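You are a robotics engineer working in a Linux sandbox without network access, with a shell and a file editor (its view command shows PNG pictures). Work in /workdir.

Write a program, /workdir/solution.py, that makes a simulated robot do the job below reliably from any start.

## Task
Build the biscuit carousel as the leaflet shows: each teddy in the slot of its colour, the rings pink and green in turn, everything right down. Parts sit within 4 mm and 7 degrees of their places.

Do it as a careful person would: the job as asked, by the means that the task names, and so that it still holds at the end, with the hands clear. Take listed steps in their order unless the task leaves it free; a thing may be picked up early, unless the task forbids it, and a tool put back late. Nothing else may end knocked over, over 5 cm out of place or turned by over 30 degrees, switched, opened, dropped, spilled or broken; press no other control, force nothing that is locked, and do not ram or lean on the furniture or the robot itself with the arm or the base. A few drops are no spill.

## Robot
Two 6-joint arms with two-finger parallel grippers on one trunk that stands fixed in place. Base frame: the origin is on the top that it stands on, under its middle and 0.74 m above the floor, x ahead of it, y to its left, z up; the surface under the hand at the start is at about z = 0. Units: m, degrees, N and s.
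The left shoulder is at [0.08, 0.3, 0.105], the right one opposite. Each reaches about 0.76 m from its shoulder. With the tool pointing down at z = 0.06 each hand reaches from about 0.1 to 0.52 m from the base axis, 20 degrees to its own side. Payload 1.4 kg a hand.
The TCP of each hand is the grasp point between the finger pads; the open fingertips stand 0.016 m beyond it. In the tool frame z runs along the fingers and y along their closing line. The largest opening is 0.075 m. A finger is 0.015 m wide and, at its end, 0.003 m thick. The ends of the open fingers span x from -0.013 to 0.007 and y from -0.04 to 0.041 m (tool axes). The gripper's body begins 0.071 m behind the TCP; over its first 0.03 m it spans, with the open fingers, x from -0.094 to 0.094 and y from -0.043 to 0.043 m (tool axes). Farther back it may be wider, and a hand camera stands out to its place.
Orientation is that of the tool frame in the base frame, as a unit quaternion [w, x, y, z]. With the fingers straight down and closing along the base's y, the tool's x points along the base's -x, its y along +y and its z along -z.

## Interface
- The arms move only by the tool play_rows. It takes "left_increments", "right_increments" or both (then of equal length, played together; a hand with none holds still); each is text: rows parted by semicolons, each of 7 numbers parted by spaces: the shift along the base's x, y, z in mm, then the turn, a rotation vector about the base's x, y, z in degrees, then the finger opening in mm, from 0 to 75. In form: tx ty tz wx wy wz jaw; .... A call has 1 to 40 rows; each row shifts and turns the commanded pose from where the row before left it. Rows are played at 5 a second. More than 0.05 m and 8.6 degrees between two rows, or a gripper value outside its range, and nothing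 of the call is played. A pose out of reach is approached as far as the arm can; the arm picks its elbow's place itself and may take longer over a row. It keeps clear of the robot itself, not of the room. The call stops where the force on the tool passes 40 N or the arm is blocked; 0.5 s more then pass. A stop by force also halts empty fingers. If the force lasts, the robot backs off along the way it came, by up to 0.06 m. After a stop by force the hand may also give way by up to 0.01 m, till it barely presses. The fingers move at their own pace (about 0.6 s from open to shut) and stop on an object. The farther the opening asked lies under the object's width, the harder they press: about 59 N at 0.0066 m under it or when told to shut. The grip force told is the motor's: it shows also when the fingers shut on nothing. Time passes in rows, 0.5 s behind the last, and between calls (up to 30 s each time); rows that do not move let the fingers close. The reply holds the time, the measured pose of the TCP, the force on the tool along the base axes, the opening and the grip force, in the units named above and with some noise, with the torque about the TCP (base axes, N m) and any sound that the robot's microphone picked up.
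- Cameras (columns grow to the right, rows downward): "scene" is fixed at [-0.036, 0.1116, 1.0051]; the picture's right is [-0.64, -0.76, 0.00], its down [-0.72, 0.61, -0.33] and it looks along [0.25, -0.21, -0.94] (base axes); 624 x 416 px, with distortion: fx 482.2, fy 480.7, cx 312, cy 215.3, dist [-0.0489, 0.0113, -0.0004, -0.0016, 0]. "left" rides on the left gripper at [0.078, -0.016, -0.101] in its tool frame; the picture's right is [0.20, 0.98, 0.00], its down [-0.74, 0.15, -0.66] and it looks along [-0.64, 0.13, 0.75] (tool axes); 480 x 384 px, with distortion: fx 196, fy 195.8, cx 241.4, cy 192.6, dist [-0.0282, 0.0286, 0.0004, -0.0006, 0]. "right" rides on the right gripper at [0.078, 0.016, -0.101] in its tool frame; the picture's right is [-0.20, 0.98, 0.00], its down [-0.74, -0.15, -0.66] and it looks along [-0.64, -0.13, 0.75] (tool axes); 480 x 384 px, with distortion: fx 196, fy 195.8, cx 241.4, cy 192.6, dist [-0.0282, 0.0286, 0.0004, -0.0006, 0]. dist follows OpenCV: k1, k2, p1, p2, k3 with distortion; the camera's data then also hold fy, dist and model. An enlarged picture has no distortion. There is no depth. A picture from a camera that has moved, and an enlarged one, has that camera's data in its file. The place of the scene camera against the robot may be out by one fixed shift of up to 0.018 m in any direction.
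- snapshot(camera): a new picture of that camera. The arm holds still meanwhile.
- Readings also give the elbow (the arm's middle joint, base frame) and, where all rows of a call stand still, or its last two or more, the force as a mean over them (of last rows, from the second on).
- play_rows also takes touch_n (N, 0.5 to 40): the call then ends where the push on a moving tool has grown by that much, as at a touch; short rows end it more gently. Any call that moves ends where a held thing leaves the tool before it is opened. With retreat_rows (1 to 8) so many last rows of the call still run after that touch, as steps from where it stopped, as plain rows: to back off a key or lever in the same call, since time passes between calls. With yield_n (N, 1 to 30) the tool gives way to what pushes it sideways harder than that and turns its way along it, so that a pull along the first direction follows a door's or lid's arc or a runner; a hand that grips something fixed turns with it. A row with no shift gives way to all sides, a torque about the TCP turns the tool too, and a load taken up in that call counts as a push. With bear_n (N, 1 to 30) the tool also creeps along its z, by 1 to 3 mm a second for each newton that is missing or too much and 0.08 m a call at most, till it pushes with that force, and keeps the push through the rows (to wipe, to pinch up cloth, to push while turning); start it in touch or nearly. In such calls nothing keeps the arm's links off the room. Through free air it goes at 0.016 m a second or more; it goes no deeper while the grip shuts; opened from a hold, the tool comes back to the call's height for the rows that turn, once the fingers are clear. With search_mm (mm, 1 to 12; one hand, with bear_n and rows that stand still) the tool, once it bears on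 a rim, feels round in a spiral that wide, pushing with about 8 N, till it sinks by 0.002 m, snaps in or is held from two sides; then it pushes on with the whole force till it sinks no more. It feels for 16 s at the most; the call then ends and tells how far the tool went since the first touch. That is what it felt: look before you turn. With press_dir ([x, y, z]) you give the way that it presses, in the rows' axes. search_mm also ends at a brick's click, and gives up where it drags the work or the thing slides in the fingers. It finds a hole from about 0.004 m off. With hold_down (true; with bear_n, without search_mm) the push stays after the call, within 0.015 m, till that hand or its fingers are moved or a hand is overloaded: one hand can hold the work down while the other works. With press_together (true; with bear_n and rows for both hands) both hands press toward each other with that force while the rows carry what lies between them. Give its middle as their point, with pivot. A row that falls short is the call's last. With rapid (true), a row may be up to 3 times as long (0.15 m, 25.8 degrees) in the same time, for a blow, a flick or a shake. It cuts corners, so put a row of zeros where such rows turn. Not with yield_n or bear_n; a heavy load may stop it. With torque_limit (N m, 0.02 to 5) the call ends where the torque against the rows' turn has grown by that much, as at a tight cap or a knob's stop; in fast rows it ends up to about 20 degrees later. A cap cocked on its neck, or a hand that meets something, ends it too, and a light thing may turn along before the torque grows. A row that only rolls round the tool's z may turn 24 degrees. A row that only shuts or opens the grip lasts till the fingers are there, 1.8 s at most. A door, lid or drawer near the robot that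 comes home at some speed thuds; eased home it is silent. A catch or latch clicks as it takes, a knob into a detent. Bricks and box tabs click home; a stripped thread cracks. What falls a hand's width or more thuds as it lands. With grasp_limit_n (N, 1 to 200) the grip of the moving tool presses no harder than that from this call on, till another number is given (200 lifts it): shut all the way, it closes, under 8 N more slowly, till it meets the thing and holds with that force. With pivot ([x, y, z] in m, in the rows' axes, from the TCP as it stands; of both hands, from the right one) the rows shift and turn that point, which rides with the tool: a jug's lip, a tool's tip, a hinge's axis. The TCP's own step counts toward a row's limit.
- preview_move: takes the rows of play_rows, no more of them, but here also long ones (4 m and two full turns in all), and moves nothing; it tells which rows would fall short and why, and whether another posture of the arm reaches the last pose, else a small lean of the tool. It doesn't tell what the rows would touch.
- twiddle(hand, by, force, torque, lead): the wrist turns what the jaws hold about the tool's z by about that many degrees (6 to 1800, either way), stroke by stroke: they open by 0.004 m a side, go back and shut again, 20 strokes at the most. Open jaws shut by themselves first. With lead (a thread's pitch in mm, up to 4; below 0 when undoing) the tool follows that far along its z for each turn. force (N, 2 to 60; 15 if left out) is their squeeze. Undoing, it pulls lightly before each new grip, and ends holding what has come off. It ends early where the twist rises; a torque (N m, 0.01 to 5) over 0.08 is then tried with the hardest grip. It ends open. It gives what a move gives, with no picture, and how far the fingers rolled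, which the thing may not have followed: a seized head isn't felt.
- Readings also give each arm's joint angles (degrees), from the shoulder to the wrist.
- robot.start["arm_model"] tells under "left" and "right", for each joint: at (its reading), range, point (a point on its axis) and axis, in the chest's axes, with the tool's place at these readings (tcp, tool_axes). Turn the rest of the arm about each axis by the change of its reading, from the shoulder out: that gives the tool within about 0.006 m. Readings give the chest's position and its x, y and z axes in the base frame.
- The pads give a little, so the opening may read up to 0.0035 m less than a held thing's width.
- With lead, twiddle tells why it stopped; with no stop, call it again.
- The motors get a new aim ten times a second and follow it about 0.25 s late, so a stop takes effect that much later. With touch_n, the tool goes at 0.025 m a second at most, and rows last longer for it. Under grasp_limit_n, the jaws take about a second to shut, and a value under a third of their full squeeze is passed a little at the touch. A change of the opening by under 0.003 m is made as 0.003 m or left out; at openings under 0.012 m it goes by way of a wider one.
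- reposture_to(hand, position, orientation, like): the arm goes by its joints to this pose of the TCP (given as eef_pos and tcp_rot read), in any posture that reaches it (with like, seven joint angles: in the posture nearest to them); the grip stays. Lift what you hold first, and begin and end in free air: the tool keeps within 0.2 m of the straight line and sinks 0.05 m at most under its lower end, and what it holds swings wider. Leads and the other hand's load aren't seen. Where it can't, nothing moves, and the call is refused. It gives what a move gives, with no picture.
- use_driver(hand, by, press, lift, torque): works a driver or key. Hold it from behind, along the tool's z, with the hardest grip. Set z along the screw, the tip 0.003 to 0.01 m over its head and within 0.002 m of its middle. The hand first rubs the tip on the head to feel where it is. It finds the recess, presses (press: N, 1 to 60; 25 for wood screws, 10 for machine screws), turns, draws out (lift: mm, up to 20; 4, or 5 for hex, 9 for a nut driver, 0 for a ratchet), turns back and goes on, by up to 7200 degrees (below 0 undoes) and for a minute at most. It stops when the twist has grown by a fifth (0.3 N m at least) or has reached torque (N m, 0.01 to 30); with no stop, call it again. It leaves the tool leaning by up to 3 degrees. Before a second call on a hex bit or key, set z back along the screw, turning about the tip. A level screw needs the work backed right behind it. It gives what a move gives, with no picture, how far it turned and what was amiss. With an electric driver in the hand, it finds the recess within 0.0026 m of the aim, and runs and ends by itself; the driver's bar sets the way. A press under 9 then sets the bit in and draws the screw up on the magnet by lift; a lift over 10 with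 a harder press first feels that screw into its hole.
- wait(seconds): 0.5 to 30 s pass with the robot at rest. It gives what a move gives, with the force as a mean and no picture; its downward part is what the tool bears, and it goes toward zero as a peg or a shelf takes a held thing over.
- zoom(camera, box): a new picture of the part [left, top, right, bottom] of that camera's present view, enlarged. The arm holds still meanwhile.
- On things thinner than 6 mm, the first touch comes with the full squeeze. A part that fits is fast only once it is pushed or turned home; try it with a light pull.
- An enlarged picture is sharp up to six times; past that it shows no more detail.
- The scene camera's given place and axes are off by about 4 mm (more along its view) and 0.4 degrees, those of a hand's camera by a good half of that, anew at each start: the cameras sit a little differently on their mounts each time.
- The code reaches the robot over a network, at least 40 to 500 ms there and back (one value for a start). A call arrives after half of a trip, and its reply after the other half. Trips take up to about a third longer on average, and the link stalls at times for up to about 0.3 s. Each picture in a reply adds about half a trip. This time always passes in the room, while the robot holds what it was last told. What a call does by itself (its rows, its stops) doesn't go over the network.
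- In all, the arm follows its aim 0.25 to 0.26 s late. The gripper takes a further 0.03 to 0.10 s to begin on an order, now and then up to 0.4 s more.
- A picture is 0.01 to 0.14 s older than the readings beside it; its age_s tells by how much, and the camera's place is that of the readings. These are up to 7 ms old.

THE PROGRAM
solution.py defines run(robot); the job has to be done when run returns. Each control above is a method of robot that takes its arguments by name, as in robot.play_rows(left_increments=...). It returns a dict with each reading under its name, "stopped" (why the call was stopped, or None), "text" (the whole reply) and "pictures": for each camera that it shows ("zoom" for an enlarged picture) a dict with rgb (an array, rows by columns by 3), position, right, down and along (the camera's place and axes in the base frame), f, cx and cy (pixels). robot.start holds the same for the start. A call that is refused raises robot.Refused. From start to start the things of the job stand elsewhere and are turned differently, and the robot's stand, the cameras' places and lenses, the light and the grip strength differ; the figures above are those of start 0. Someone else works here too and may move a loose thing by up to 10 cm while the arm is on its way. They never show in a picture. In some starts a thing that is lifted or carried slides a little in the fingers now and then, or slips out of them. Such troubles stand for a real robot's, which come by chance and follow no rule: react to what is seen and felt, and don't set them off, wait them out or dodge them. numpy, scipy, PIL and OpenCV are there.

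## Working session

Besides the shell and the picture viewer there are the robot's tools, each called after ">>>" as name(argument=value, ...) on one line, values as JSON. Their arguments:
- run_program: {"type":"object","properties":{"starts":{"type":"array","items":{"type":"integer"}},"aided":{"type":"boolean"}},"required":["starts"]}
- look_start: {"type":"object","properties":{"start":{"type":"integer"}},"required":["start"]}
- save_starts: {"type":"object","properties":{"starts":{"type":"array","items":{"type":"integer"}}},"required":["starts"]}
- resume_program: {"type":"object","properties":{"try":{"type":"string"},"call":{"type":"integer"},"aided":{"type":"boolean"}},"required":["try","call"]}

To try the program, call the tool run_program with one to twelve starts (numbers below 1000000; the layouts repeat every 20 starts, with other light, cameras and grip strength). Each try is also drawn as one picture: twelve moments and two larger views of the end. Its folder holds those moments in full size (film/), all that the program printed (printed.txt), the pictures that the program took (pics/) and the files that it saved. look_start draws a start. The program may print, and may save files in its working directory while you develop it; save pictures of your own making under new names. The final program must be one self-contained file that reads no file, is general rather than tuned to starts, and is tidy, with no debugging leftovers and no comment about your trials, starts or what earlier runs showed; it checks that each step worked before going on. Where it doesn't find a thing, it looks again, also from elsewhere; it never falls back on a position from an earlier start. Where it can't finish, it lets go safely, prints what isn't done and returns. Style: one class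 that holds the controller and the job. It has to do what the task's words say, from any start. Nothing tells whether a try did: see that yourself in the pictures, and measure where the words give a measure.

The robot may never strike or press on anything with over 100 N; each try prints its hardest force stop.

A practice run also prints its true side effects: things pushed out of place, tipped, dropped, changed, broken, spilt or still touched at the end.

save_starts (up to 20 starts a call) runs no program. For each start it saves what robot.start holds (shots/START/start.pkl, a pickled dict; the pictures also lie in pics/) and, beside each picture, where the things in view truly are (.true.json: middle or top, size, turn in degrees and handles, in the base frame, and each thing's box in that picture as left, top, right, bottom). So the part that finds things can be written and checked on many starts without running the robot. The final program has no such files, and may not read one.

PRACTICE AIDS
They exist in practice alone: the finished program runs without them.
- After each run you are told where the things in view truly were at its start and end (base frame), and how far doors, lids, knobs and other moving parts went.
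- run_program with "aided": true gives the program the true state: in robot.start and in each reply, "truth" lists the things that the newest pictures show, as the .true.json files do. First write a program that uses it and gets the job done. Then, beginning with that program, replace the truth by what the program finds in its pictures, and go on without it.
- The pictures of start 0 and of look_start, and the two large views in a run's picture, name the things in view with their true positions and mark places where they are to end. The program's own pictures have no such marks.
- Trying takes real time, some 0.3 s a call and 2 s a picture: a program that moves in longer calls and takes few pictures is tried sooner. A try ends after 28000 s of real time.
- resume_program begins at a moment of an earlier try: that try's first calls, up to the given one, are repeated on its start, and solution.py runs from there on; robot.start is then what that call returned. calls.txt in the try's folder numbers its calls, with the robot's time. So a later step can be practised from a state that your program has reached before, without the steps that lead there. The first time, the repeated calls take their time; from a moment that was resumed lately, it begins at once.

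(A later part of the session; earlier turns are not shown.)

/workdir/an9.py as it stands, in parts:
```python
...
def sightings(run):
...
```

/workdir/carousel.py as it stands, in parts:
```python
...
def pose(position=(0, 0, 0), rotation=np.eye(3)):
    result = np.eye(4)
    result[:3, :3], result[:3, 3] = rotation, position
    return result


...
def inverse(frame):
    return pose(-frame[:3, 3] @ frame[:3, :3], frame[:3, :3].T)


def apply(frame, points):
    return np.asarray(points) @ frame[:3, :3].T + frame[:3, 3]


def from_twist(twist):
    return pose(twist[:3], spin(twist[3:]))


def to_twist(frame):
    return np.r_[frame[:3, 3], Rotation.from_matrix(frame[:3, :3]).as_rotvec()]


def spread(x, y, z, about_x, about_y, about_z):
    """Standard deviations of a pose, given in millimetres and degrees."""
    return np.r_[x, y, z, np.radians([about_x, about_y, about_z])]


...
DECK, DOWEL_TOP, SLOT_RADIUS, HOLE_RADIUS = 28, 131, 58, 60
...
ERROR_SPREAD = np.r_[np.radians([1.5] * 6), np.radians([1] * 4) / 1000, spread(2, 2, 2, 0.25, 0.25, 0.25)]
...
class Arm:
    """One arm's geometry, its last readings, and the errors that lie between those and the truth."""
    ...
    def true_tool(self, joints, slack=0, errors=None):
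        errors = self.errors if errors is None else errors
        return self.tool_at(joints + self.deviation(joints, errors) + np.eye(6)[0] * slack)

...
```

```bash
cd /workdir; export OMP_NUM_THREADS=1; cat > an10.py <<'E'
from an9 import *
def solve2(start,S,true,extra,name):
    a=Arm(name,start); S=[s for s in S if s[0]==name]
    W=[np.linalg.cholesky(np.linalg.inv(np.linalg.inv(s[5])+np.diag(spread(*[.4]*3,*[.08]*3)**2))).T for s in S]
    def res(x):
        E=x[:16]*ERROR_SPREAD; y=x[16:]*extra; m=[x]
        F=pose(a.foot)@from_twist(y[:6])@pose(-a.foot)
        for (n,q,sl,ic,f,_),w in zip(S,W):
            ic=ic.copy(); c=apply(ic,(0,0,DECK)); ic[:3,3]+=c*(0,0,1)*y[6]
            cam=F@a.true_tool(q,sl,E)@a.mount@from_twist(E[10:]); m.append(w@to_twist(f@inverse(cam@ic)@true@inverse(f)))
        return np.concatenate(m)
    r=least_squares(res,np.zeros(23)); return round(2*r.cost),r.x[16:]*extra,r.x[:16]*ERROR_SPREAD
for run in sys.argv[1:]:
    start,true,S=sightings(run)
    for name in('left','right'):
        for lab,ex in (('none',np.zeros(7)),('foot xyz',np.r_[20,20,20,0,0,0,0]),('foot tilt',np.r_[0,0,0,.03,.03,0,0]),('focal',np.r_[np.zeros(6),.03]),('all',np.r_[20,20,20,.03,.03,0,.03])):
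            c,y,E=solve2(start,S,true,ex,name); print(run,name,'%-9s'%lab,c,y[:3].round(1),np.degrees(y[3:5]).round(2),round(y[6]*100,2),'|',np.degrees(E[:6]).round(1),(np.degrees(E[6:10])*1000).round(1),E[10:13].round(1))
E
python3 an10.py 025_start1 025_start0 025_start2
```

```text
025_start1 left none      74 [0. 0. 0.] [0. 0.] 0.0 | [ 0.1 -0.5 -0.8  0.1 -0.2  2.8] [ 0.8  1.1  0.5 -0.6] [-1.6 -0.1 -1.8]
025_start1 left foot xyz  64 [-2.3 -1.2 -0.6] [0. 0.] 0.0 | [ 0.4 -0.4 -1.2  0.2 -0.2  3. ] [ 0.6  1.4  0.6 -0.9] [-1.4 -0.1 -1.5]
025_start1 left foot tilt 39 [-0.  0.  0.] [ 0.05 -0.51] 0.0 | [ 0.1 -0.4 -0.4 -0.1 -0.2  2.6] [0.7 0.8 0.2 0.1] [-0.9 -0.2 -1.3]
025_start1 left focal     73 [0. 0. 0.] [0. 0.] -0.36 | [ 0.1 -0.5 -0.8  0.1 -0.2  2.8] [ 0.9  1.1  0.5 -0.5] [-1.7 -0.1 -0.6]
025_start1 left all       26 [ 5.4  3.3 -1.5] [ 0.31 -0.99] 0.09 | [-0.5 -0.4 -0.6 -0.  -0.1  1.8] [0.7 0.9 0.1 0.1] [-0.7 -0.1 -2.1]
025_start1 right none      661 [0. 0. 0.] [0. 0.] 0.0 | [-2.1  3.4 -5.   5.  -0.5 -3.3] [-8.1  6.7 -0.3 -4.5] [-2.2 -9.7  9.4]
025_start1 right foot xyz  189 [16.8  2.9  1.1] [0. 0.] 0.0 | [-0.8 -0.   0.6  3.9 -0.3 -2.3] [-1.   0.4 -0.1 -1. ] [-0.3 -1.5 -1. ]
025_start1 right foot tilt 643 [ 0. -0. -0.] [ 0.36 -0.31] 0.0 | [-2.1  3.8 -4.8  4.8 -0.5 -3.4] [-8.4  6.7 -0.1 -3.6] [-2.  -9.5 10.2]
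025_start1 right focal     653 [0. 0. 0.] [0. 0.] 1.05 | [-2.1  3.4 -5.   5.  -0.5 -3.3] [-8.   6.6  0.2 -4.4] [-2.2 -9.6  6.5]
025_start1 right all       112 [20.7  0.7 -0.2] [-0.01 -1.  ] -1.19 | [-0.3  0.4  1.2  3.6 -0.4 -1.7] [-1.1 -0.  -0.4  0.8] [-0.9 -0.1  2.6]
025_start0 left none      194 [0. 0. 0.] [0. 0.] 0.0 | [-0.7 -0.7 -1.1 -0.3 -1.7 -2.9] [ 1.6  3.1 -2.3 -0.3] [ 0.5  4.8 -4.3]
025_start0 left foot xyz  102 [-5.6  1.8  7.9] [0. 0.] 0.0 | [-0.3 -0.2  0.1 -1.6 -1.7 -2.6] [ 0.4  2.  -0.1 -1.1] [ 1.   1.7 -1.6]
025_start0 left foot tilt 93 [ 0. -0. -0.] [-0.26 -0.83] 0.0 | [-0.6 -0.2 -0.2 -0.8 -1.6 -3.1] [ 1.2  2.1 -1.7  1.6] [ 1.6  4.4 -3.1]
025_start0 left focal     190 [0. 0. 0.] [0. 0.] -0.6 | [-0.7 -0.7 -1.2 -0.3 -1.7 -2.9] [ 1.6  3.2 -2.3 -0.1] [ 0.6  4.7 -2.5]
025_start0 left all       50 [-0.8  3.2  6.9] [ 0.03 -0.77] -0.85 | [-0.8 -0.1  0.8 -1.8 -1.6 -3.2] [0.6 1.2 0.1 0.5] [1.7 2.1 0.7]
025_start0 right none      177 [0. 0. 0.] [0. 0.] 0.0 | [ 0.6 -0.3  0.3  0.   2.1  3.9] [ 0.9 -2.6 -2.3 -1.5] [ 2.4  1.1 -2.8]
025_start0 right foot xyz  145 [-3.5  2.3 -0.8] [0. 0.] 0.0 | [ 0.   0.1 -0.3  0.4  2.1  3.5] [-0.  -2.5 -2.6 -1.8] [ 1.4  0.  -1.5]
025_start0 right foot tilt 81 [-0. -0. -0.] [-0.   -0.95] 0.0 | [ 0.5  0.2  0.6 -0.3  2.   4.1] [ 0.4 -2.6 -1.8  1.1] [ 0.5  1.2 -1.1]
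025_start0 right focal     174 [0. 0. 0.] [0. 0.] -0.82 | [ 0.6 -0.3  0.3  0.   2.1  3.9] [ 0.9 -2.6 -2.4 -1.4] [ 2.4  1.  -0.5]
025_start0 right all       75 [-1.   0.7 -2.8] [ 0.09 -0.91] 0.04 | [ 0.3  0.6 -0.2  0.3  2.   3.9] [-0.2 -2.7 -2.4  1. ] [ 0.5  0.9 -0.7]
025_start2 left none      93 [0. 0. 0.] [0. 0.] 0.0 | [ 1.1  0.9 -0.8  2.2  0.3 -0.4] [-1.5  1.   0.6  0.6] [-1.4 -1.1 -1.9]
025_start2 left foot xyz  78 [-1.5 -2.1  3. ] [0. 0.] 0.0 | [ 1.3  0.6  0.4  1.7  0.3 -0.3] [-1.2 -0.2 -0.   1.1] [-1.2 -0.6 -2.4]
025_start2 left foot tilt 64 [0. 0. 0.] [ 0.17 -0.49] 0.0 | [ 1.3  1.3 -0.5  2.2  0.5 -0.7] [-1.9  0.2  0.1  0.5] [-1.  -0.6 -2.1]
025_start2 left focal     93 [0. 0. 0.] [0. 0.] 0.09 | [ 1.1  0.9 -0.8  2.2  0.3 -0.4] [-1.5  0.9  0.6  0.6] [-1.4 -1.1 -2.2]
025_start2 left all       40 [ 9.1  2.1 -1.6] [ 0.39 -1.12] -0.29 | [ 0.6  0.8 -0.   2.3  0.6 -1.5] [-1.3 -0.4 -0.4  1. ] [-0.5 -0.1 -2.5]
025_start2 right none      206 [0. 0. 0.] [0. 0.] 0.0 | [ 0.7  0.6 -1.2  0.9  1.2 -1. ] [-2.6 -0.3 -0.8 -3.4] [ 0.3 -3.9  1.5]
025_start2 right foot xyz  194 [2.5 1.4 0.4] [0. 0.] 0.0 | [ 0.5 -0.1 -0.3  0.4  1.2 -1.2] [-1.4 -0.1 -0.6 -3.3] [-0.  -1.6 -0.7]
025_start2 right foot tilt 65 [-0.  0.  0.] [ 0.07 -1.29] 0.0 | [ 0.6  1.6 -0.9  0.5  1.1 -1. ] [-3.4 -0.4 -0.2 -0.5] [-0.1 -4.6  3.4]
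025_start2 right focal     205 [0. 0. 0.] [0. 0.] 0.57 | [ 0.7  0.6 -1.3  0.9  1.2 -1. ] [-2.6 -0.4 -0.7 -3.4] [ 0.3 -3.9 -0. ]
025_start2 right all       20 [ 6.1  1.  -0.5] [ 0.11 -1.49] -0.38 | [ 0.6  0.3  1.1 -0.4  1.2 -1. ] [-0.6 -0.  -0.2  0.3] [-0.6  0.5 -0.5]
```

```bash
cd /workdir; wc -l src/*.py; cat src/a_geometry.py src/b_shapes.py
```

```text
  103 src/a_geometry.py
  273 src/b_shapes.py
  258 src/c_vision.py
  155 src/d_arm.py
  727 src/e_job.py
 1516 total
"""Builds the biscuit carousel with a two-armed robot.

Every part is known as a painted mesh and is located by fitting its edges to the hand cameras'
pictures. The arms are calibrated on the carousel's base. One hand carries a part while the other
watches from the side. Lengths are in millimetres, and poses are 4 x 4 matrices in the base frame.
"""
from collections import Counter
from copy import copy
from dataclasses import dataclass, field
from functools import lru_cache
from itertools import product

import cv2
import numpy as np
from numpy.lib.stride_tricks import sliding_window_view
from scipy.optimize import least_squares
from scipy.sparse.csgraph import dijkstra
from scipy.spatial import ConvexHull
from scipy.spatial.distance import cdist
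from scipy.spatial.transform import Rotation

# ---------------------------------------------------------------- poses

X, Y, Z = np.eye(3)


def pose(position=(0, 0, 0), rotation=np.eye(3)):
    result = np.eye(4)
    result[:3, :3], result[:3, 3] = rotation, position
    return result


def shift(x=0, y=0, z=0):
    return pose((x, y, z))


def spin(vector):
    return cv2.Rodrigues(np.array(vector, float))[0]


def turn(axis, degrees):
    return pose(rotation=spin(axis * np.radians(degrees)))


def inverse(frame):
    return pose(-frame[:3, 3] @ frame[:3, :3], frame[:3, :3].T)


def apply(frame, points):
    return np.asarray(points) @ frame[:3, :3].T + frame[:3, 3]


def from_twist(twist):
    return pose(twist[:3], spin(twist[3:]))


def to_twist(frame):
    return np.r_[frame[:3, 3], Rotation.from_matrix(frame[:3, :3]).as_rotvec()]


def spread(x, y, z, about_x, about_y, about_z):
    """Standard deviations of a pose, given in millimetres and degrees."""
    return np.r_[x, y, z, np.radians([about_x, about_y, about_z])]


def first(items):
    return items[0]


def length(vectors):
    return np.linalg.norm(vectors, axis=-1)


def unit(vectors):
    return vectors / np.maximum(length(vectors), 1e-9)[..., None]


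def angle(a, b):
    return np.degrees(np.arccos(np.clip(unit(a) @ unit(b), -1, 1)))


def heading(vector):
    return np.degrees(np.arctan2(vector[1], vector[0]))


def apart(a, b):
    """The distance and the angle between two frames."""
    twist = to_twist(inverse(a) @ b)
    return np.array([length(twist[:3]), np.degrees(length(twist[3:]))])


def aligned(frame, like, period):
    """A frame turned about its z, by whole periods if it has one, to come nearest to another."""
    between = frame[:3, :3].T @ like[:3, :3]
    yaw = heading((between[0, 0] + between[1, 1], between[1, 0] - between[0, 1]))
    return frame @ turn(Z, period * round(yaw / period) if period else yaw)


def pointing(azimuth, tilt):
    """Tool orientation with the fingers tilted from straight down toward an azimuth."""
    return turn(Z, azimuth) @ turn(Y, 180 - tilt)


# ---------------------------------------------------------------- painted meshes

PAINTS = ('plain', 'pink', 'green', 'purple', 'yellow', 'white', 'red', 'pale', 'biscuit')
SLOT_COLOURS = ('purple', 'yellow', 'pink', 'green')
DECK, DOWEL_TOP, SLOT_RADIUS, HOLE_RADIUS = 28, 131, 58, 60
RING_HEIGHT, POLE_LENGTH, STRIPE_PITCH, ROOF_PLATE, ROOF_HEIGHT = 16, 118, 19, 8, 50
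TAB, STICK, POLE_DEPTH, STICK_DEPTH = 14, 30, 20, 16
UPRIGHT = turn(X, 90)


class Shape:
    """Painted triangles for the cameras, and blocks (centre, half sizes, corner radius) for the planner."""

    def __init__(self, pieces, blocks=()):
        self.triangles = np.concatenate([triangles for triangles, _ in pieces])
        self.paints = np.concatenate([paints for _, paints in pieces])
        self.blocks = np.array(blocks, float).reshape(-1, 7)
        corners = self.triangles.reshape(-1, 3)
        self.centre = (corners.min(0) + corners.max(0)) / 2
        self.radius = length(corners - self.centre).max()
        a, b, c = self.triangles.transpose(1, 0, 2)
        self.normals = np.cross(b - a, c - a)
        ids = np.unique(corners.round(3) + 0.0, axis=0, return_inverse=True)[1].reshape(-1, 3).tolist()
        owner = {(face[k], face[k - 2]): i for i, face in enumerate(ids) for k in range(3)}
        self.neighbours = np.array([[owner.get((face[k - 2], face[k]), -1) for k in range(3)] for face in ids])

    def surface(self, spacing):
        """Points all over the surface, about a spacing apart."""
        points = []
        for corners in self.triangles:
            cuts = int(length(corners - np.roll(corners, 1, 0)).max() / spacing * 1.5) + 1
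            shares = np.array([(i, j, cuts - i - j) for i in range(cuts + 1) for j in range(cuts + 1 - i)])
            points.append(shares @ corners / cuts)
        points = np.concatenate([self.triangles.reshape(-1, 3), *points])
        return points[np.unique(points // spacing, axis=0, return_index=True)[1]]

    def borders(self, eye):
        """Start, end and paint of the edges at which a paint ends, as seen from the eye."""
        facing = np.einsum('ij,ij->i', self.normals, eye - self.triangles[:, 0]) > 0
        shown = np.append(np.where(facing, self.paints, 0), 0)
        face, k = np.nonzero((shown[:-1, None] > 0) & (shown[self.neighbours] != shown[:-1, None]))
        return self.triangles[face, k], self.triangles[face, k - 2], self.paints[face]


def skin(loops, paint):
    """Surface through counter-clockwise loops; paint is a name or a function of angle and height."""
    ahead = np.roll(loops, -1, axis=1)
    triangles = np.concatenate([np.stack([loops[:-1], ahead[:-1], ahead[1:]], 2),
                                np.stack([loops[:-1], ahead[1:], loops[1:]], 2)]).reshape(-1, 3, 3)
    sides = triangles[:, 1:] - triangles[:, :1]
    triangles = triangles[length(np.cross(sides[:, 0], sides[:, 1])) > 1e-6]
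    names = [paint if isinstance(paint, str) else paint(heading(middle), middle[2]) for middle in triangles.mean(1)]
    return triangles, np.array([PAINTS.index(name) for name in names])


def circle(sides):
    angles = np.arange(sides) * 2 * np.pi / sides
    return np.c_[np.cos(angles), np.sin(angles)]


def loft(outline, profile, paint):
    """An outline scaled and raised by each (scale, height) of the profile."""
    return skin(np.array([np.c_[outline * scale, np.full(len(outline), z)] for scale, z in profile]), paint)


def mirrored(half):
    half = np.array(half, float)
    return np.r_[half, half[-2:0:-1] * (-1, 1)]


def moved(frame, *pieces):
    return [(apply(frame, triangles), paints) for triangles, paints in pieces]


def hull(points):
    points = np.array(points, float)
    solid = ConvexHull(points)
    triangles = points[solid.simplices]
    normals = np.cross(triangles[:, 1] - triangles[:, 0], triangles[:, 2] - triangles[:, 0])
    inward = np.einsum('ij,ij->i', normals, solid.equations[:, :3]) < 0
    triangles[inward] = triangles[inward, ::-1]
    return triangles, np.zeros(len(triangles), int)


def box(*spans):
    return hull(list(product(*spans)))


def drum(radius, low, high):
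    return 0, 0, (low + high) / 2, radius, radius, (high - low) / 2, radius


def slab(half_x, half_y, low, high):
    return 0, 0, (low + high) / 2, half_x, half_y, (high - low) / 2, 0


def stripes(count, phase=0):
    return lambda azimuth, _: ('pink', 'white')[int((azimuth - phase) % 360 * count / 360) % 2]


def iced(outline, colour, core, face):
    """A biscuit lying flat, iced on both faces."""
    icing = loft(outline, [(1, core), (0.99, face - 0.7), (0.95, face), (0, face)], colour)
    return [loft(outline, [(0, -core), (1.03, -core), (1.03, core), (0, core)], 'plain'),
            icing, *moved(turn(Y, 180), icing)]


HEART = mirrored([(0, -17), (3.6, -13.4), (8.4, -8.4), (12.6, -3.6), (15.1, 0.6), (15.8, 4), (15.1, 7.6),
                  (12.6, 11), (8.1, 12.6), (4.2, 11.5), (1.5, 9), (0, 6.7)])
TEDDY = mirrored([(0, 15.1), (4.7, 15.4), (9.2, 16), (13.2, 14.9), (16.7, 15.3), (20.5, 17.3), (23.2, 20.5),
                  (24.3, 24.5), (24, 27.3), (22.2, 29.7), (19.2, 30.7), (16.5, 33), (13.7, 37.5), (13.1, 39.4),
                  (14.7, 42.5), (16.4, 47), (17, 51.5), (16.6, 55), (16.8, 56.3), (18, 58.7), (17.9, 61),
                  (16.5, 62.8), (14.2, 63.5), (12.2, 63.1), (10.7, 61.7), (9.5, 59.9), (5.2, 60.7), (0, 60.9)])


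def base_shape(_):
    pieces = [loft(circle(32), [(100, 0), (100, 5), (84, 5), (84, DECK - 2.4), (0, DECK - 2.4)], 'plain'),
              loft(circle(64), [(83, DECK - 2.4), (83, DECK - 1.6), (81.4, DECK), (0, DECK)], 'white'),
              loft(circle(12), [(4, DECK), (4, DOWEL_TOP - 4), (2, DOWEL_TOP), (0, DOWEL_TOP)], 'biscuit')]
    corners = np.repeat([(1, 1), (-1, 1), (-1, -1), (1, -1)], 4, 0) * (4.6, 13.6)
    arcs = circle(12)[[(3 * side + k) % 12 for side in range(4) for k in range(4)]]
    frame = np.array([np.c_[corners + radius * arcs + (SLOT_RADIUS, 0), np.zeros(16)] for radius in (4.95, 2.85)])
    for k, colour in enumerate(SLOT_COLOURS):
        dot = moved(shift(74), loft(circle(16), [(5.2, 0), (0, 0)], colour))
        pieces += moved(turn(Z, 90 * k) @ shift(z=DECK + 0.1), skin(frame, colour), *dot)
    return Shape(pieces, [drum(100, 0, 12), drum(84, 0, DECK), drum(4, DECK, DOWEL_TOP)])


def ring_shape(colour):
    layers = [loft(circle(32), [(20.2, low), (radius, low + 0.8), (radius, high - 0.8), (20.2, high)], paint)
              for low, high, radius, paint in ((0, 4.5, 21, colour), (4.5, 11.5, 21.7, 'plain'), (11.5, 16, 21, colour))]
    faces = [loft(circle(32), [(5.5, 0), (20.2, 0)], colour),
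             loft(circle(32), [(20.2, 16), (5.5, 16), (5.5, 11.5)], colour),
             loft(circle(32), [(5.5, 11.5), (5.5, 0)], 'plain')]
    return Shape(layers + faces, [drum(21.5, 0, RING_HEIGHT)])


def teddy_shape(colour):
    face = (moved(shift(y=-9.3), loft(HEART * (0.456, 0.443), [(1, 5.4), (0, 5.4)], 'white'))
            + moved(shift(y=8.6), loft(circle(16), [(5.6, 5.4), (0, 5.4)], 'white')))
    body = iced(TEDDY - (0, 36), colour, 3, 5) + face + moved(turn(Y, 180), *face)
    return Shape(moved(shift(z=36) @ UPRIGHT, *body) + [box((-12, 12), (-3, 3), (0, 16))],
                 [slab(12, 3, 0, TAB), slab(25, 5, TAB, 32), slab(18.5, 5, 32, 64)])


def pole_shape(_):
    pitch = STRIPE_PITCH / 6
    ends = [2.5, POLE_LENGTH - 2.5]
    heights = np.r_[ends[0], POLE_LENGTH / 2 + pitch * np.arange(-17, 18), ends[1]]
    profile = [(0, 0), (2, 0)] + [(4.55, z) for z in heights] + [(2, POLE_LENGTH), (0, POLE_LENGTH)]

    def helix(azimuth, z):
        return ('red', 'white')[int((azimuth - (z - POLE_LENGTH / 2) * 30 / pitch) % 180 // 90)]

    return Shape([loft(circle(12), profile, helix)], [drum(4.5, 0, POLE_LENGTH)])


def meringue_shape(_):
    profile = [(0, 0), (10.6, 0), (11.8, 3), (12, 6), (11, 10), (8.2, 15), (4.5, 20.5), (0.5, 26.3), (0, 26.3)]
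    return Shape([loft(circle(24), profile, 'pale')], [drum(12, 0, 13), drum(8, 13, 26)])


def roof_shape(_):
    scallops = circle(96) * (75.8 + 4.1 * abs(np.cos(np.arange(96) * np.pi / 6)))[:, None]
    pieces = [loft(scallops, [(0, 0), (1, 0), (1, ROOF_PLATE), (0, ROOF_PLATE)], 'biscuit'),
              loft(circle(48), [(45.2, ROOF_PLATE), (45.2, ROOF_PLATE + 1.2), (21.1, 12)], stripes(16)),
              loft(circle(24), [(21.1, 12), (21.1, 33.2), (9, ROOF_HEIGHT), (4, ROOF_HEIGHT)], stripes(8))]
    bead = loft(circle(8), [(2, 0), (2.25, 1.1), (1.6, 2.5), (0, 3.1)], 'pink')
    for k in range(16):
        if k % 4 != 2:
            pieces += moved(turn(Z, 22.5 * k) @ shift(73, 0, ROOF_PLATE), bead)
    return Shape(pieces, [drum(80, 0, ROOF_PLATE), drum(45, 0, 11), drum(21, 0, 38), drum(14, 0, ROOF_HEIGHT)])


def heart_shape(_):
    stick = loft(circle(8), [(0, 0), (2, 2), (2, STICK + 2)], 'white')
    return Shape(moved(shift(z=STICK + 17) @ UPRIGHT, *iced(HEART, 'pink', 2.5, 4)) + [stick],
                 [drum(2, 0, STICK), slab(9, 4, STICK, STICK + 9), slab(16, 4, STICK + 9, STICK + 30)])


@dataclass(frozen=True)
class Grip:
    width: float  # between the fingers
    height: float  # above the part's foot
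    bearings: tuple = (0,)  # toward which the fingers may lean, apart from the part's own periods
    penalty: float = 0
    floor: float = 0  # height above the foot that the fingertips stay over


@dataclass(frozen=True)
class Kind:
    make_shape: object
    rest_height: float  # of its foot, where it is laid out
    leeway: tuple  # how far it may be off that height, off the vertical and off a guess at its turn
    symmetry: int  # degrees after which it looks the same, 0 if round
    period: int  # degrees after which it fits its seat again, 0 if it always does
    grips: tuple = ()
    squeeze: float = 16  # newtons that it is held with
    wobble: float = 3  # degrees by which the cameras may find it turned in the fingers
    likeness: float = 0.58  # that a picture must have with it

    @property
    def turns(self):
        return [turn(Z, yaw) for yaw in range(0, 360, self.period or 15)]


KINDS = {
    'base': Kind(base_shape, 0, (3, 0.2, 10), 360, 360),
    'roof': Kind(roof_shape, 4, (3, 1, 10), 90, 90, (Grip(42.5, 24, tuple(range(0, 90, 15)), floor=12),)),
    'teddy': Kind(teddy_shape, 10, (3, 1.5, 10), 180, 180, (Grip(10, 40), Grip(36, 54, (90,), 6))),
    'ring': Kind(ring_shape, 4, (3, 12, 0.01), 0, 0, (Grip(42, 9.5),)),
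    'pole': Kind(pole_shape, 8, (0.1, 0.8, 90), 180, 0, (Grip(9, 92), Grip(9, 76))),
    'heart': Kind(heart_shape, 8, (3, 1.5, 10), 180, 180, (Grip(8.5, STICK + 15), Grip(31, STICK + 20, (90,), 6))),
    'meringue': Kind(meringue_shape, 4, (1.5, 0.5, 0.01), 0, 0, (Grip(22.7, 9),), squeeze=5, wobble=0.5, likeness=0.67),
}


@lru_cache(None)
def shape_of(kind, colour):
    return KINDS[kind].make_shape(colour)


@dataclass(eq=False)
class Thing:
    kind: str
    colour: str
    pose: np.ndarray
    shape: Shape = None

    def __post_init__(self):
        self.shape = self.shape or shape_of(self.kind, self.colour)

    def __str__(self):
        return f'{self.colour} {self.kind}'

    @property
    def centre(self):
        return apply(self.pose, self.shape.centre)

    @property
    def foot(self):
        return self.pose[:3, 3]

    @property
    def on_top(self):
        """Its pose, raised where an error of measurement puts it into the table."""
        return shift(z=max(0, -apply(self.pose, self.shape.triangles)[..., 2].min())) @ self.pose


def fixture(frame, block):
    """A plain block that stands in the way."""
    centre, half = np.array(block[:3]), np.array(block[3:6])
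    return Thing('fixture', 'plain', frame, Shape([box(*zip(centre - half, centre + half))], [block]))


class Obstacles:
    def __init__(self, things):
        frames = np.array([thing.pose @ pose(block[:3]) for thing in things for block in thing.shape.blocks])
        blocks = np.concatenate([thing.shape.blocks for thing in things])
        self.axes, self.centres = frames[:, :3, :3].astype(np.float32), frames[:, None, :3, 3].astype(np.float32)
        self.halves, self.corners = blocks[:, None, 3:6].astype(np.float32), blocks[:, 6:].astype(np.float32)

    def distances(self, points):
        """From each point to the nearest block; below zero inside one."""
        beyond = abs((points.astype(np.float32) - self.centres) @ self.axes) - self.halves
        across = outside(beyond[..., 0] + self.corners, beyond[..., 1] + self.corners) - self.corners
        return outside(across, beyond[..., 2]).min(0)


def outside(a, b):
    return np.sqrt(np.maximum(a, 0) ** 2 + np.maximum(b, 0) ** 2) + np.minimum(np.maximum(a, b), 0)
```

```bash
cd /workdir; cat src/c_vision.py
```

```text
# ---------------------------------------------------------------- vision

def ramp(values, low, high):
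    return np.clip((values - low) / (high - low), 0, 1)


class Camera:
    """A pinhole camera at a pose, and the robot's own bodies that may stand in its sight."""

    def __init__(self, frame, focal, middle, size, robot=()):
        self.pose, self.focal, self.middle, self.size = frame, focal, np.array(middle), np.array(size)
        self.robot = list(robot)

    def project(self, points):
        local = apply(inverse(self.pose), points)
        return local[..., :2] / np.maximum(local[..., 2:], 1) * self.focal + self.middle

    def shows(self, pixels, margin=3):
        return ((pixels > margin) & (pixels < self.size - 1 - margin)).all(-1)

    def scale(self, point):
        """Pixels per millimetre at a point."""
        return self.focal / max(apply(inverse(self.pose), point)[2], 1)

    def first_hits(self, pixels, things):
        """The index of the nearest thing at each pixel (or -1), and its paint there."""
        rays = np.c_[(pixels - self.middle) / self.focal, np.ones(len(pixels))]
        nearest = np.full(len(rays), np.inf)
        owners, paints = np.full(len(rays), -1), np.zeros(len(rays), int)
        for index, thing in enumerate(things):
            frame = inverse(self.pose) @ thing.pose
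            near = np.nonzero(length(np.cross(unit(rays), apply(frame, thing.shape.centre))) < thing.shape.radius)[0]
            if not len(near):
                continue
            corners = apply(frame, thing.shape.triangles)
            volumes = np.einsum('ij,ij->i', thing.shape.normals @ frame[:3, :3].T, corners[:, 0])
            faces = np.nonzero((volumes < 0) & (corners[..., 2].max(1) > 1))[0]
            flat = corners[faces, :, :2] / np.maximum(corners[faces, :, 2:], 0.01)
            low, high, u, v = flat.min(1), flat.max(1), rays[near, :1], rays[near, 1:2]
            ray, face = np.nonzero((u >= low[:, 0]) & (u <= high[:, 0]) & (v >= low[:, 1]) & (v <= high[:, 1]))
            ray, face = near[ray], faces[face]
            weights = np.einsum('ij,ikj->ik', rays[ray], np.cross(corners[face], np.roll(corners[face], -1, 1)))
            inside = (weights <= 0).all(1)
            ray, face = ray[inside], face[inside]
            depths = volumes[face] / weights[inside].sum(1)
            np.minimum.at(nearest, ray, depths)
            won = depths == nearest[ray]
            owners[ray[won]], paints[ray[won]] = index, thing.shape.paints[face[won]]
        return owners, paints

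    def edges(self, thing, others=(), count=260):
        """Visible points of a thing where a paint ends: their places on it, outward image normals and paints."""
        starts, ends, paints = thing.shape.borders(apply(inverse(thing.pose), self.pose[:3, 3]))
        runs = self.project(apply(thing.pose, ends)) - self.project(apply(thing.pose, starts))
        travelled = np.r_[0, np.cumsum(np.minimum(length(runs), self.size[0]))]
        spacing = max(travelled[-1] / count, 2.5)
        marks = np.arange(spacing / 2, travelled[-1], spacing)
        edge = np.searchsorted(travelled, marks) - 1
        share = (marks - travelled[edge]) / np.diff(travelled)[edge]
        points = starts[edge] + share[:, None] * (ends - starts)[edge]
        normals, paints = unit(runs[edge, ::-1] * (-1, 1)), paints[edge]
        pixels = self.project(apply(thing.pose, points))
        scene = [thing] + [other for other in others if other is not thing]
        owners, shown = self.first_hits(np.r_[pixels - 0.8 * normals, pixels + 0.8 * normals], scene)
        inner, outer = shown.reshape(2, -1)
        keep = self.shows(pixels) & (owners[:len(pixels)] == 0) & (inner == paints) & (outer != paints)
        return points[keep], normals[keep], paints[keep]


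class View(Camera):
    """An undistorted picture with its camera's pose, and how much each pixel looks like each paint."""

    def __init__(self, picture, frame, robot=()):
        super().__init__(frame, picture['f'], (picture['cx'], picture['cy']), picture['rgb'].shape[1::-1], robot)
        self.colours = cv2.GaussianBlur(picture['rgb'].astype(np.float32), (0, 0), 0.7)
        red, green, blue = np.log(self.colours + 6).transpose(2, 0, 1)
        warm, cool = red - green - 0.04, blue - green + 0.04
        lit = ramp(self.colours.max(2), 40, 65)
        tint = cv2.GaussianBlur(cool + 0.4 * warm - 0.03 * (green - 5), (0, 0), 1.1)
        layers = {
            'plain': 0 * lit,
            'pink': np.minimum(ramp(warm + 1.3 * cool, 0.1, 0.5), ramp(warm - cool, 0, 0.12)),
            'green': ramp(-warm, 0.04, 0.3),
            'purple': np.minimum(ramp(cool, 0.06, 0.3), ramp(cool - warm, -0.05, 0.08)),
            'yellow': np.minimum(ramp(-cool, 0.15, 0.6), ramp(-cool - 2.6 * warm, -0.05, 0.25)),
            'white': 1 - ramp(np.hypot(warm, cool), 0.15, 0.45),
            'red': np.minimum(ramp(warm + cool, 0.2, 0.9), ramp(warm - cool, 0.1, 0.3)),
            'pale': 6 * ramp(tint, -0.3, 0.15) * (1 - ramp(np.maximum(abs(warm), cool), 0.15, 0.3)),
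            'biscuit': np.minimum(ramp(-cool, 0.15, 0.55), ramp(warm, 0.03, 0.2)),
        }
        self.layers = [layers[name] * lit for name in PAINTS]
        self.soft_layers = [cv2.GaussianBlur(layer, (0, 0), 1.3) for layer in self.layers]

    def match(self, pixels, normals, paints, reach):
        """How far along each normal the picture's edge lies, and whether there is one."""
        taps = np.arange(-3, 3.1, 0.5)
        kernel = -taps * np.exp(-taps ** 2 / 2)
        kernel /= kernel[kernel > 0].sum()
        steps = np.arange(-2 * round(reach) - 6, 2 * round(reach) + 7) / 2
        probes = pixels[:, None] + steps[:, None] * normals[:, None]
        drop = sliding_window_view(read_layers(self.layers, paints, probes), len(taps), 1) @ kernel
        change = length(sliding_window_view(sample(self.colours, probes), len(taps), 1) @ kernel)
        steps, rows = steps[6:-6], np.arange(len(pixels))
        best = np.argmax(np.minimum(drop, 0.7 + 0.1 * drop) * (1 - 0.4 * (steps / reach) ** 2), 1)
        peak = np.argmax(change * np.maximum(drop, 0) * (abs(steps - steps[best, None]) <= 2), 1)
        peak = np.clip(peak, 1, len(steps) - 2)
        before, at, after = (change[rows, peak + k] for k in (-1, 0, 1))
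        vertex = np.clip((before - after) / np.minimum(2 * (before - 2 * at + after), -1e-6), -1, 1)
        return steps[peak] + vertex / 2, drop[rows, best] > 0.15

    def contrasts(self, thing, offsets, others=None):
        """For each shift of a thing, how well its paints end where its edges would be."""
        points, normals, paints = self.edges(thing, () if others is None else [*others, *self.robot], 70)
        if len(points) < 15:
            return np.zeros(len(offsets))
        pixels, across = self.project(apply(thing.pose, points)[:, None] + offsets), 2 * normals[:, None]
        steps = (read_layers(self.soft_layers, paints, pixels - across)
                 - read_layers(self.soft_layers, paints, pixels + across))
        return np.clip(steps / (0.22 if thing.colour == 'pale' else 0.6), -0.5, 1).mean(0)

    def search(self, thing, rest, centre, radius, count, known=()):
        """The likeliest poses of a thing that lies like `rest` on a free spot within a radius of a centre."""
        pitch = np.clip(2.5 / self.scale(centre), 1.5, 4)
        steps = np.arange(-radius, radius, pitch)
        cells = np.stack(np.meshgrid(centre[0] + steps, centre[1] + steps, [0.0]), -1).reshape(-1, 3)
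        cells = cells[self.shows(self.project(cells + apply(rest, thing.shape.centre)))]
        if not len(cells):
            return []
        paint = PAINTS.index(thing.colour)
        core = thing.shape.triangles[thing.shape.paints == paint].mean(1)
        core = apply(rest, core[np.linspace(0, len(core) - 1, 13).astype(int)] * (0.6, 0.6, 1))
        cells = cells[sample(self.soft_layers[paint], self.project(core[:, None] + cells)).mean(0) > 0.3]
        cells = cells[self.first_hits(self.project(cells + apply(rest, thing.shape.centre)), known)[0] < 0]
        period = KINDS[thing.kind].symmetry if rest[2, 2] > 0.99 else 360
        large = thing.shape.radius > 70
        hopes = []
        for tile in np.unique(cells // 50, axis=0):
            group = cells[(cells // 50 == tile).all(1)]
            for yaw in range(0, max(period, 1), 360 if thing.kind == 'base' else 12 if large else 30):
                thing.pose = pose(group.mean(0)) @ turn(Z, yaw) @ rest
                scores = self.contrasts(thing, group - group.mean(0))
                hopes += [(scores[k], yaw, group[k]) for k in np.argsort(-scores)[:40] if scores[k] > 0.13]
        hopes.sort(key=lambda hope: -hope[0])
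        around = np.stack(np.meshgrid(*[np.arange(-2, 3) * pitch] * 2, [0.0]), -1).reshape(-1, 3)
        poses = []
        while hopes and len(poses) < count:
            _, _, cell = hopes[0]
            hopes = [hope for hope in hopes if length(hope[2] - cell) > 12]
            tries = []
            for yaw in range(0, max(period, 1), 6 if large else 15):
                thing.pose = pose(cell) @ turn(Z, yaw) @ rest
                scores = self.contrasts(thing, around)
                tries.append((scores.max(), pose(around[scores.argmax()]) @ thing.pose))
            poses.append(max(tries, key=first)[1])
        return poses

    def topped(self, pole):
        """A pole's pose screwed along its own stripes, which all look alike, until it ends where they do."""
        rises = np.arange(-14, 14.1, 0.5)
        axis = apply(pole.pose, (POLE_LENGTH - 1.5 + rises)[:, None] * Z)
        across = unit(np.cross(pole.pose[:3, 2], axis[0] - self.pose[:3, 3])) * np.linspace(-3, 3, 7)[:, None]
        red = sample(self.layers[PAINTS.index('red')], self.project(axis[:, None] + across)).max(1)
        rise = rises[np.argmax(np.cumsum(red - 0.35))]
        return pole.pose @ shift(z=rise) @ turn(Z, rise * 180 / STRIPE_PITCH)


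def sample(image, pixels):
    pieces = [cv2.remap(image, piece, None, cv2.INTER_LINEAR, borderMode=cv2.BORDER_REPLICATE)
              for piece in np.array_split(pixels.astype(np.float32), pixels.shape[1] // 30000 + 1, 1)]
    return np.concatenate(pieces, 1)


def read_layers(layers, paints, pixels):
    """Each row of pixels read in the layer of its own paint."""
    values = np.zeros(pixels.shape[:2], np.float32)
    for paint in np.unique(paints):
        values[paints == paint] = sample(layers[paint], pixels[paints == paint])
    return values


@dataclass
class Freedom:
    """A thing or view that a fit may move: about the axes of a frame, by so many standard deviations."""
    mover: object
    frame: np.ndarray
    spread: np.ndarray


@dataclass
class Fit:
    agreed: dict = field(default_factory=dict)
    expected: dict = field(default_factory=dict)
    information: np.ndarray = None

    def share(self, thing):
        return self.agreed[thing] / max(self.expected[thing], 20)


def fit(views, things, freedoms, others=(), reaches=(5, 2.5, 1.2, 0.8)):
    """Moves the free things and views until the things' edges lie on those in the pictures."""
    origins = [free.mover.pose for free in freedoms]
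    prior = np.concatenate([free.spread for free in freedoms]) ** -2.0
    state, result = np.zeros(len(prior)), Fit()
    for reach in reaches:
        groups = []
        for view, thing in product(views, things):
            points, normals, paints = view.edges(thing, [*things, *others, *view.robot])
            scale = view.scale(thing.centre)
            if len(points):
                pixels = view.project(apply(thing.pose, points))
                offsets, found = view.match(pixels, normals, paints, np.clip(reach * scale, 2, 30))
                groups.append((view, thing, points, normals, np.sum(pixels * normals, 1) + offsets, found, scale))
        for narrowing in (1, 0.7, 0.5, 0.35):
            system, pull = np.diag(prior), -prior * state
            result.agreed, result.expected = dict.fromkeys(things, 0), dict.fromkeys(things, 0)
            for view, thing, points, normals, targets, found, scale in groups:
                world = apply(thing.pose, points)
                errors = targets - np.sum(view.project(world) * normals, 1)
                slopes = edge_slopes(view, thing, world, normals, freedoms)
                noise = np.hypot(0.4, 0.2 * scale)
                weights = found / (1 + (errors / max(reach * scale * narrowing, 1.5 * noise)) ** 2) ** 2
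                weights *= min(1, 40 / len(points)) / noise ** 2
                system += slopes.T @ (slopes * weights[:, None])
                pull += slopes.T @ (weights * errors)
                result.agreed[thing] += int(np.sum(found & (abs(errors) < 2.5 * noise)))
                result.expected[thing] += len(points)
            state = state + np.linalg.solve(system, pull)
            for free, origin, twist in zip(freedoms, origins, state.reshape(-1, 6)):
                free.mover.pose = free.frame @ from_twist(twist) @ inverse(free.frame) @ origin
            result.information = system
    return result


def slid(views, part, pad, widest, others):
    """Where pictures show a held part best, if it may have shifted and turned between the pads."""
    steps = np.arange(-16.5, 17, 1.5)
    offsets = np.array([(x, 0, z) for x in steps for z in steps]) @ pad[:3, :3].T
    tries = []
    for pitch in np.arange(-(widest // 6), widest // 6 + 1) * 6:
        probe = Thing(part.kind, part.colour, pad @ turn(Y, pitch) @ inverse(pad) @ part.pose)
        scores = sum(view.contrasts(probe, offsets, others) for view in views) - 0.004 * (length(offsets) + abs(pitch))
        tries.append((scores.max(), pose(offsets[scores.argmax()]) @ probe.pose))
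    return max(tries, key=first)[1]


def edge_slopes(view, thing, points, normals, freedoms):
    """Pixels that each edge point moves along its normal per unit of each freedom."""
    local = apply(inverse(view.pose), points)
    depth = local[:, 2:]
    push = np.c_[normals, -np.sum(normals * local[:, :2] / depth, 1)] * view.focal / depth @ view.pose[:3, :3].T
    columns = []
    for free in freedoms:
        sign = (free.mover is thing) - (free.mover is view)
        along = sign * push @ free.frame[:3, :3]
        columns += [along, np.cross(apply(inverse(free.frame), points), along)]
    return np.hstack(columns)
```

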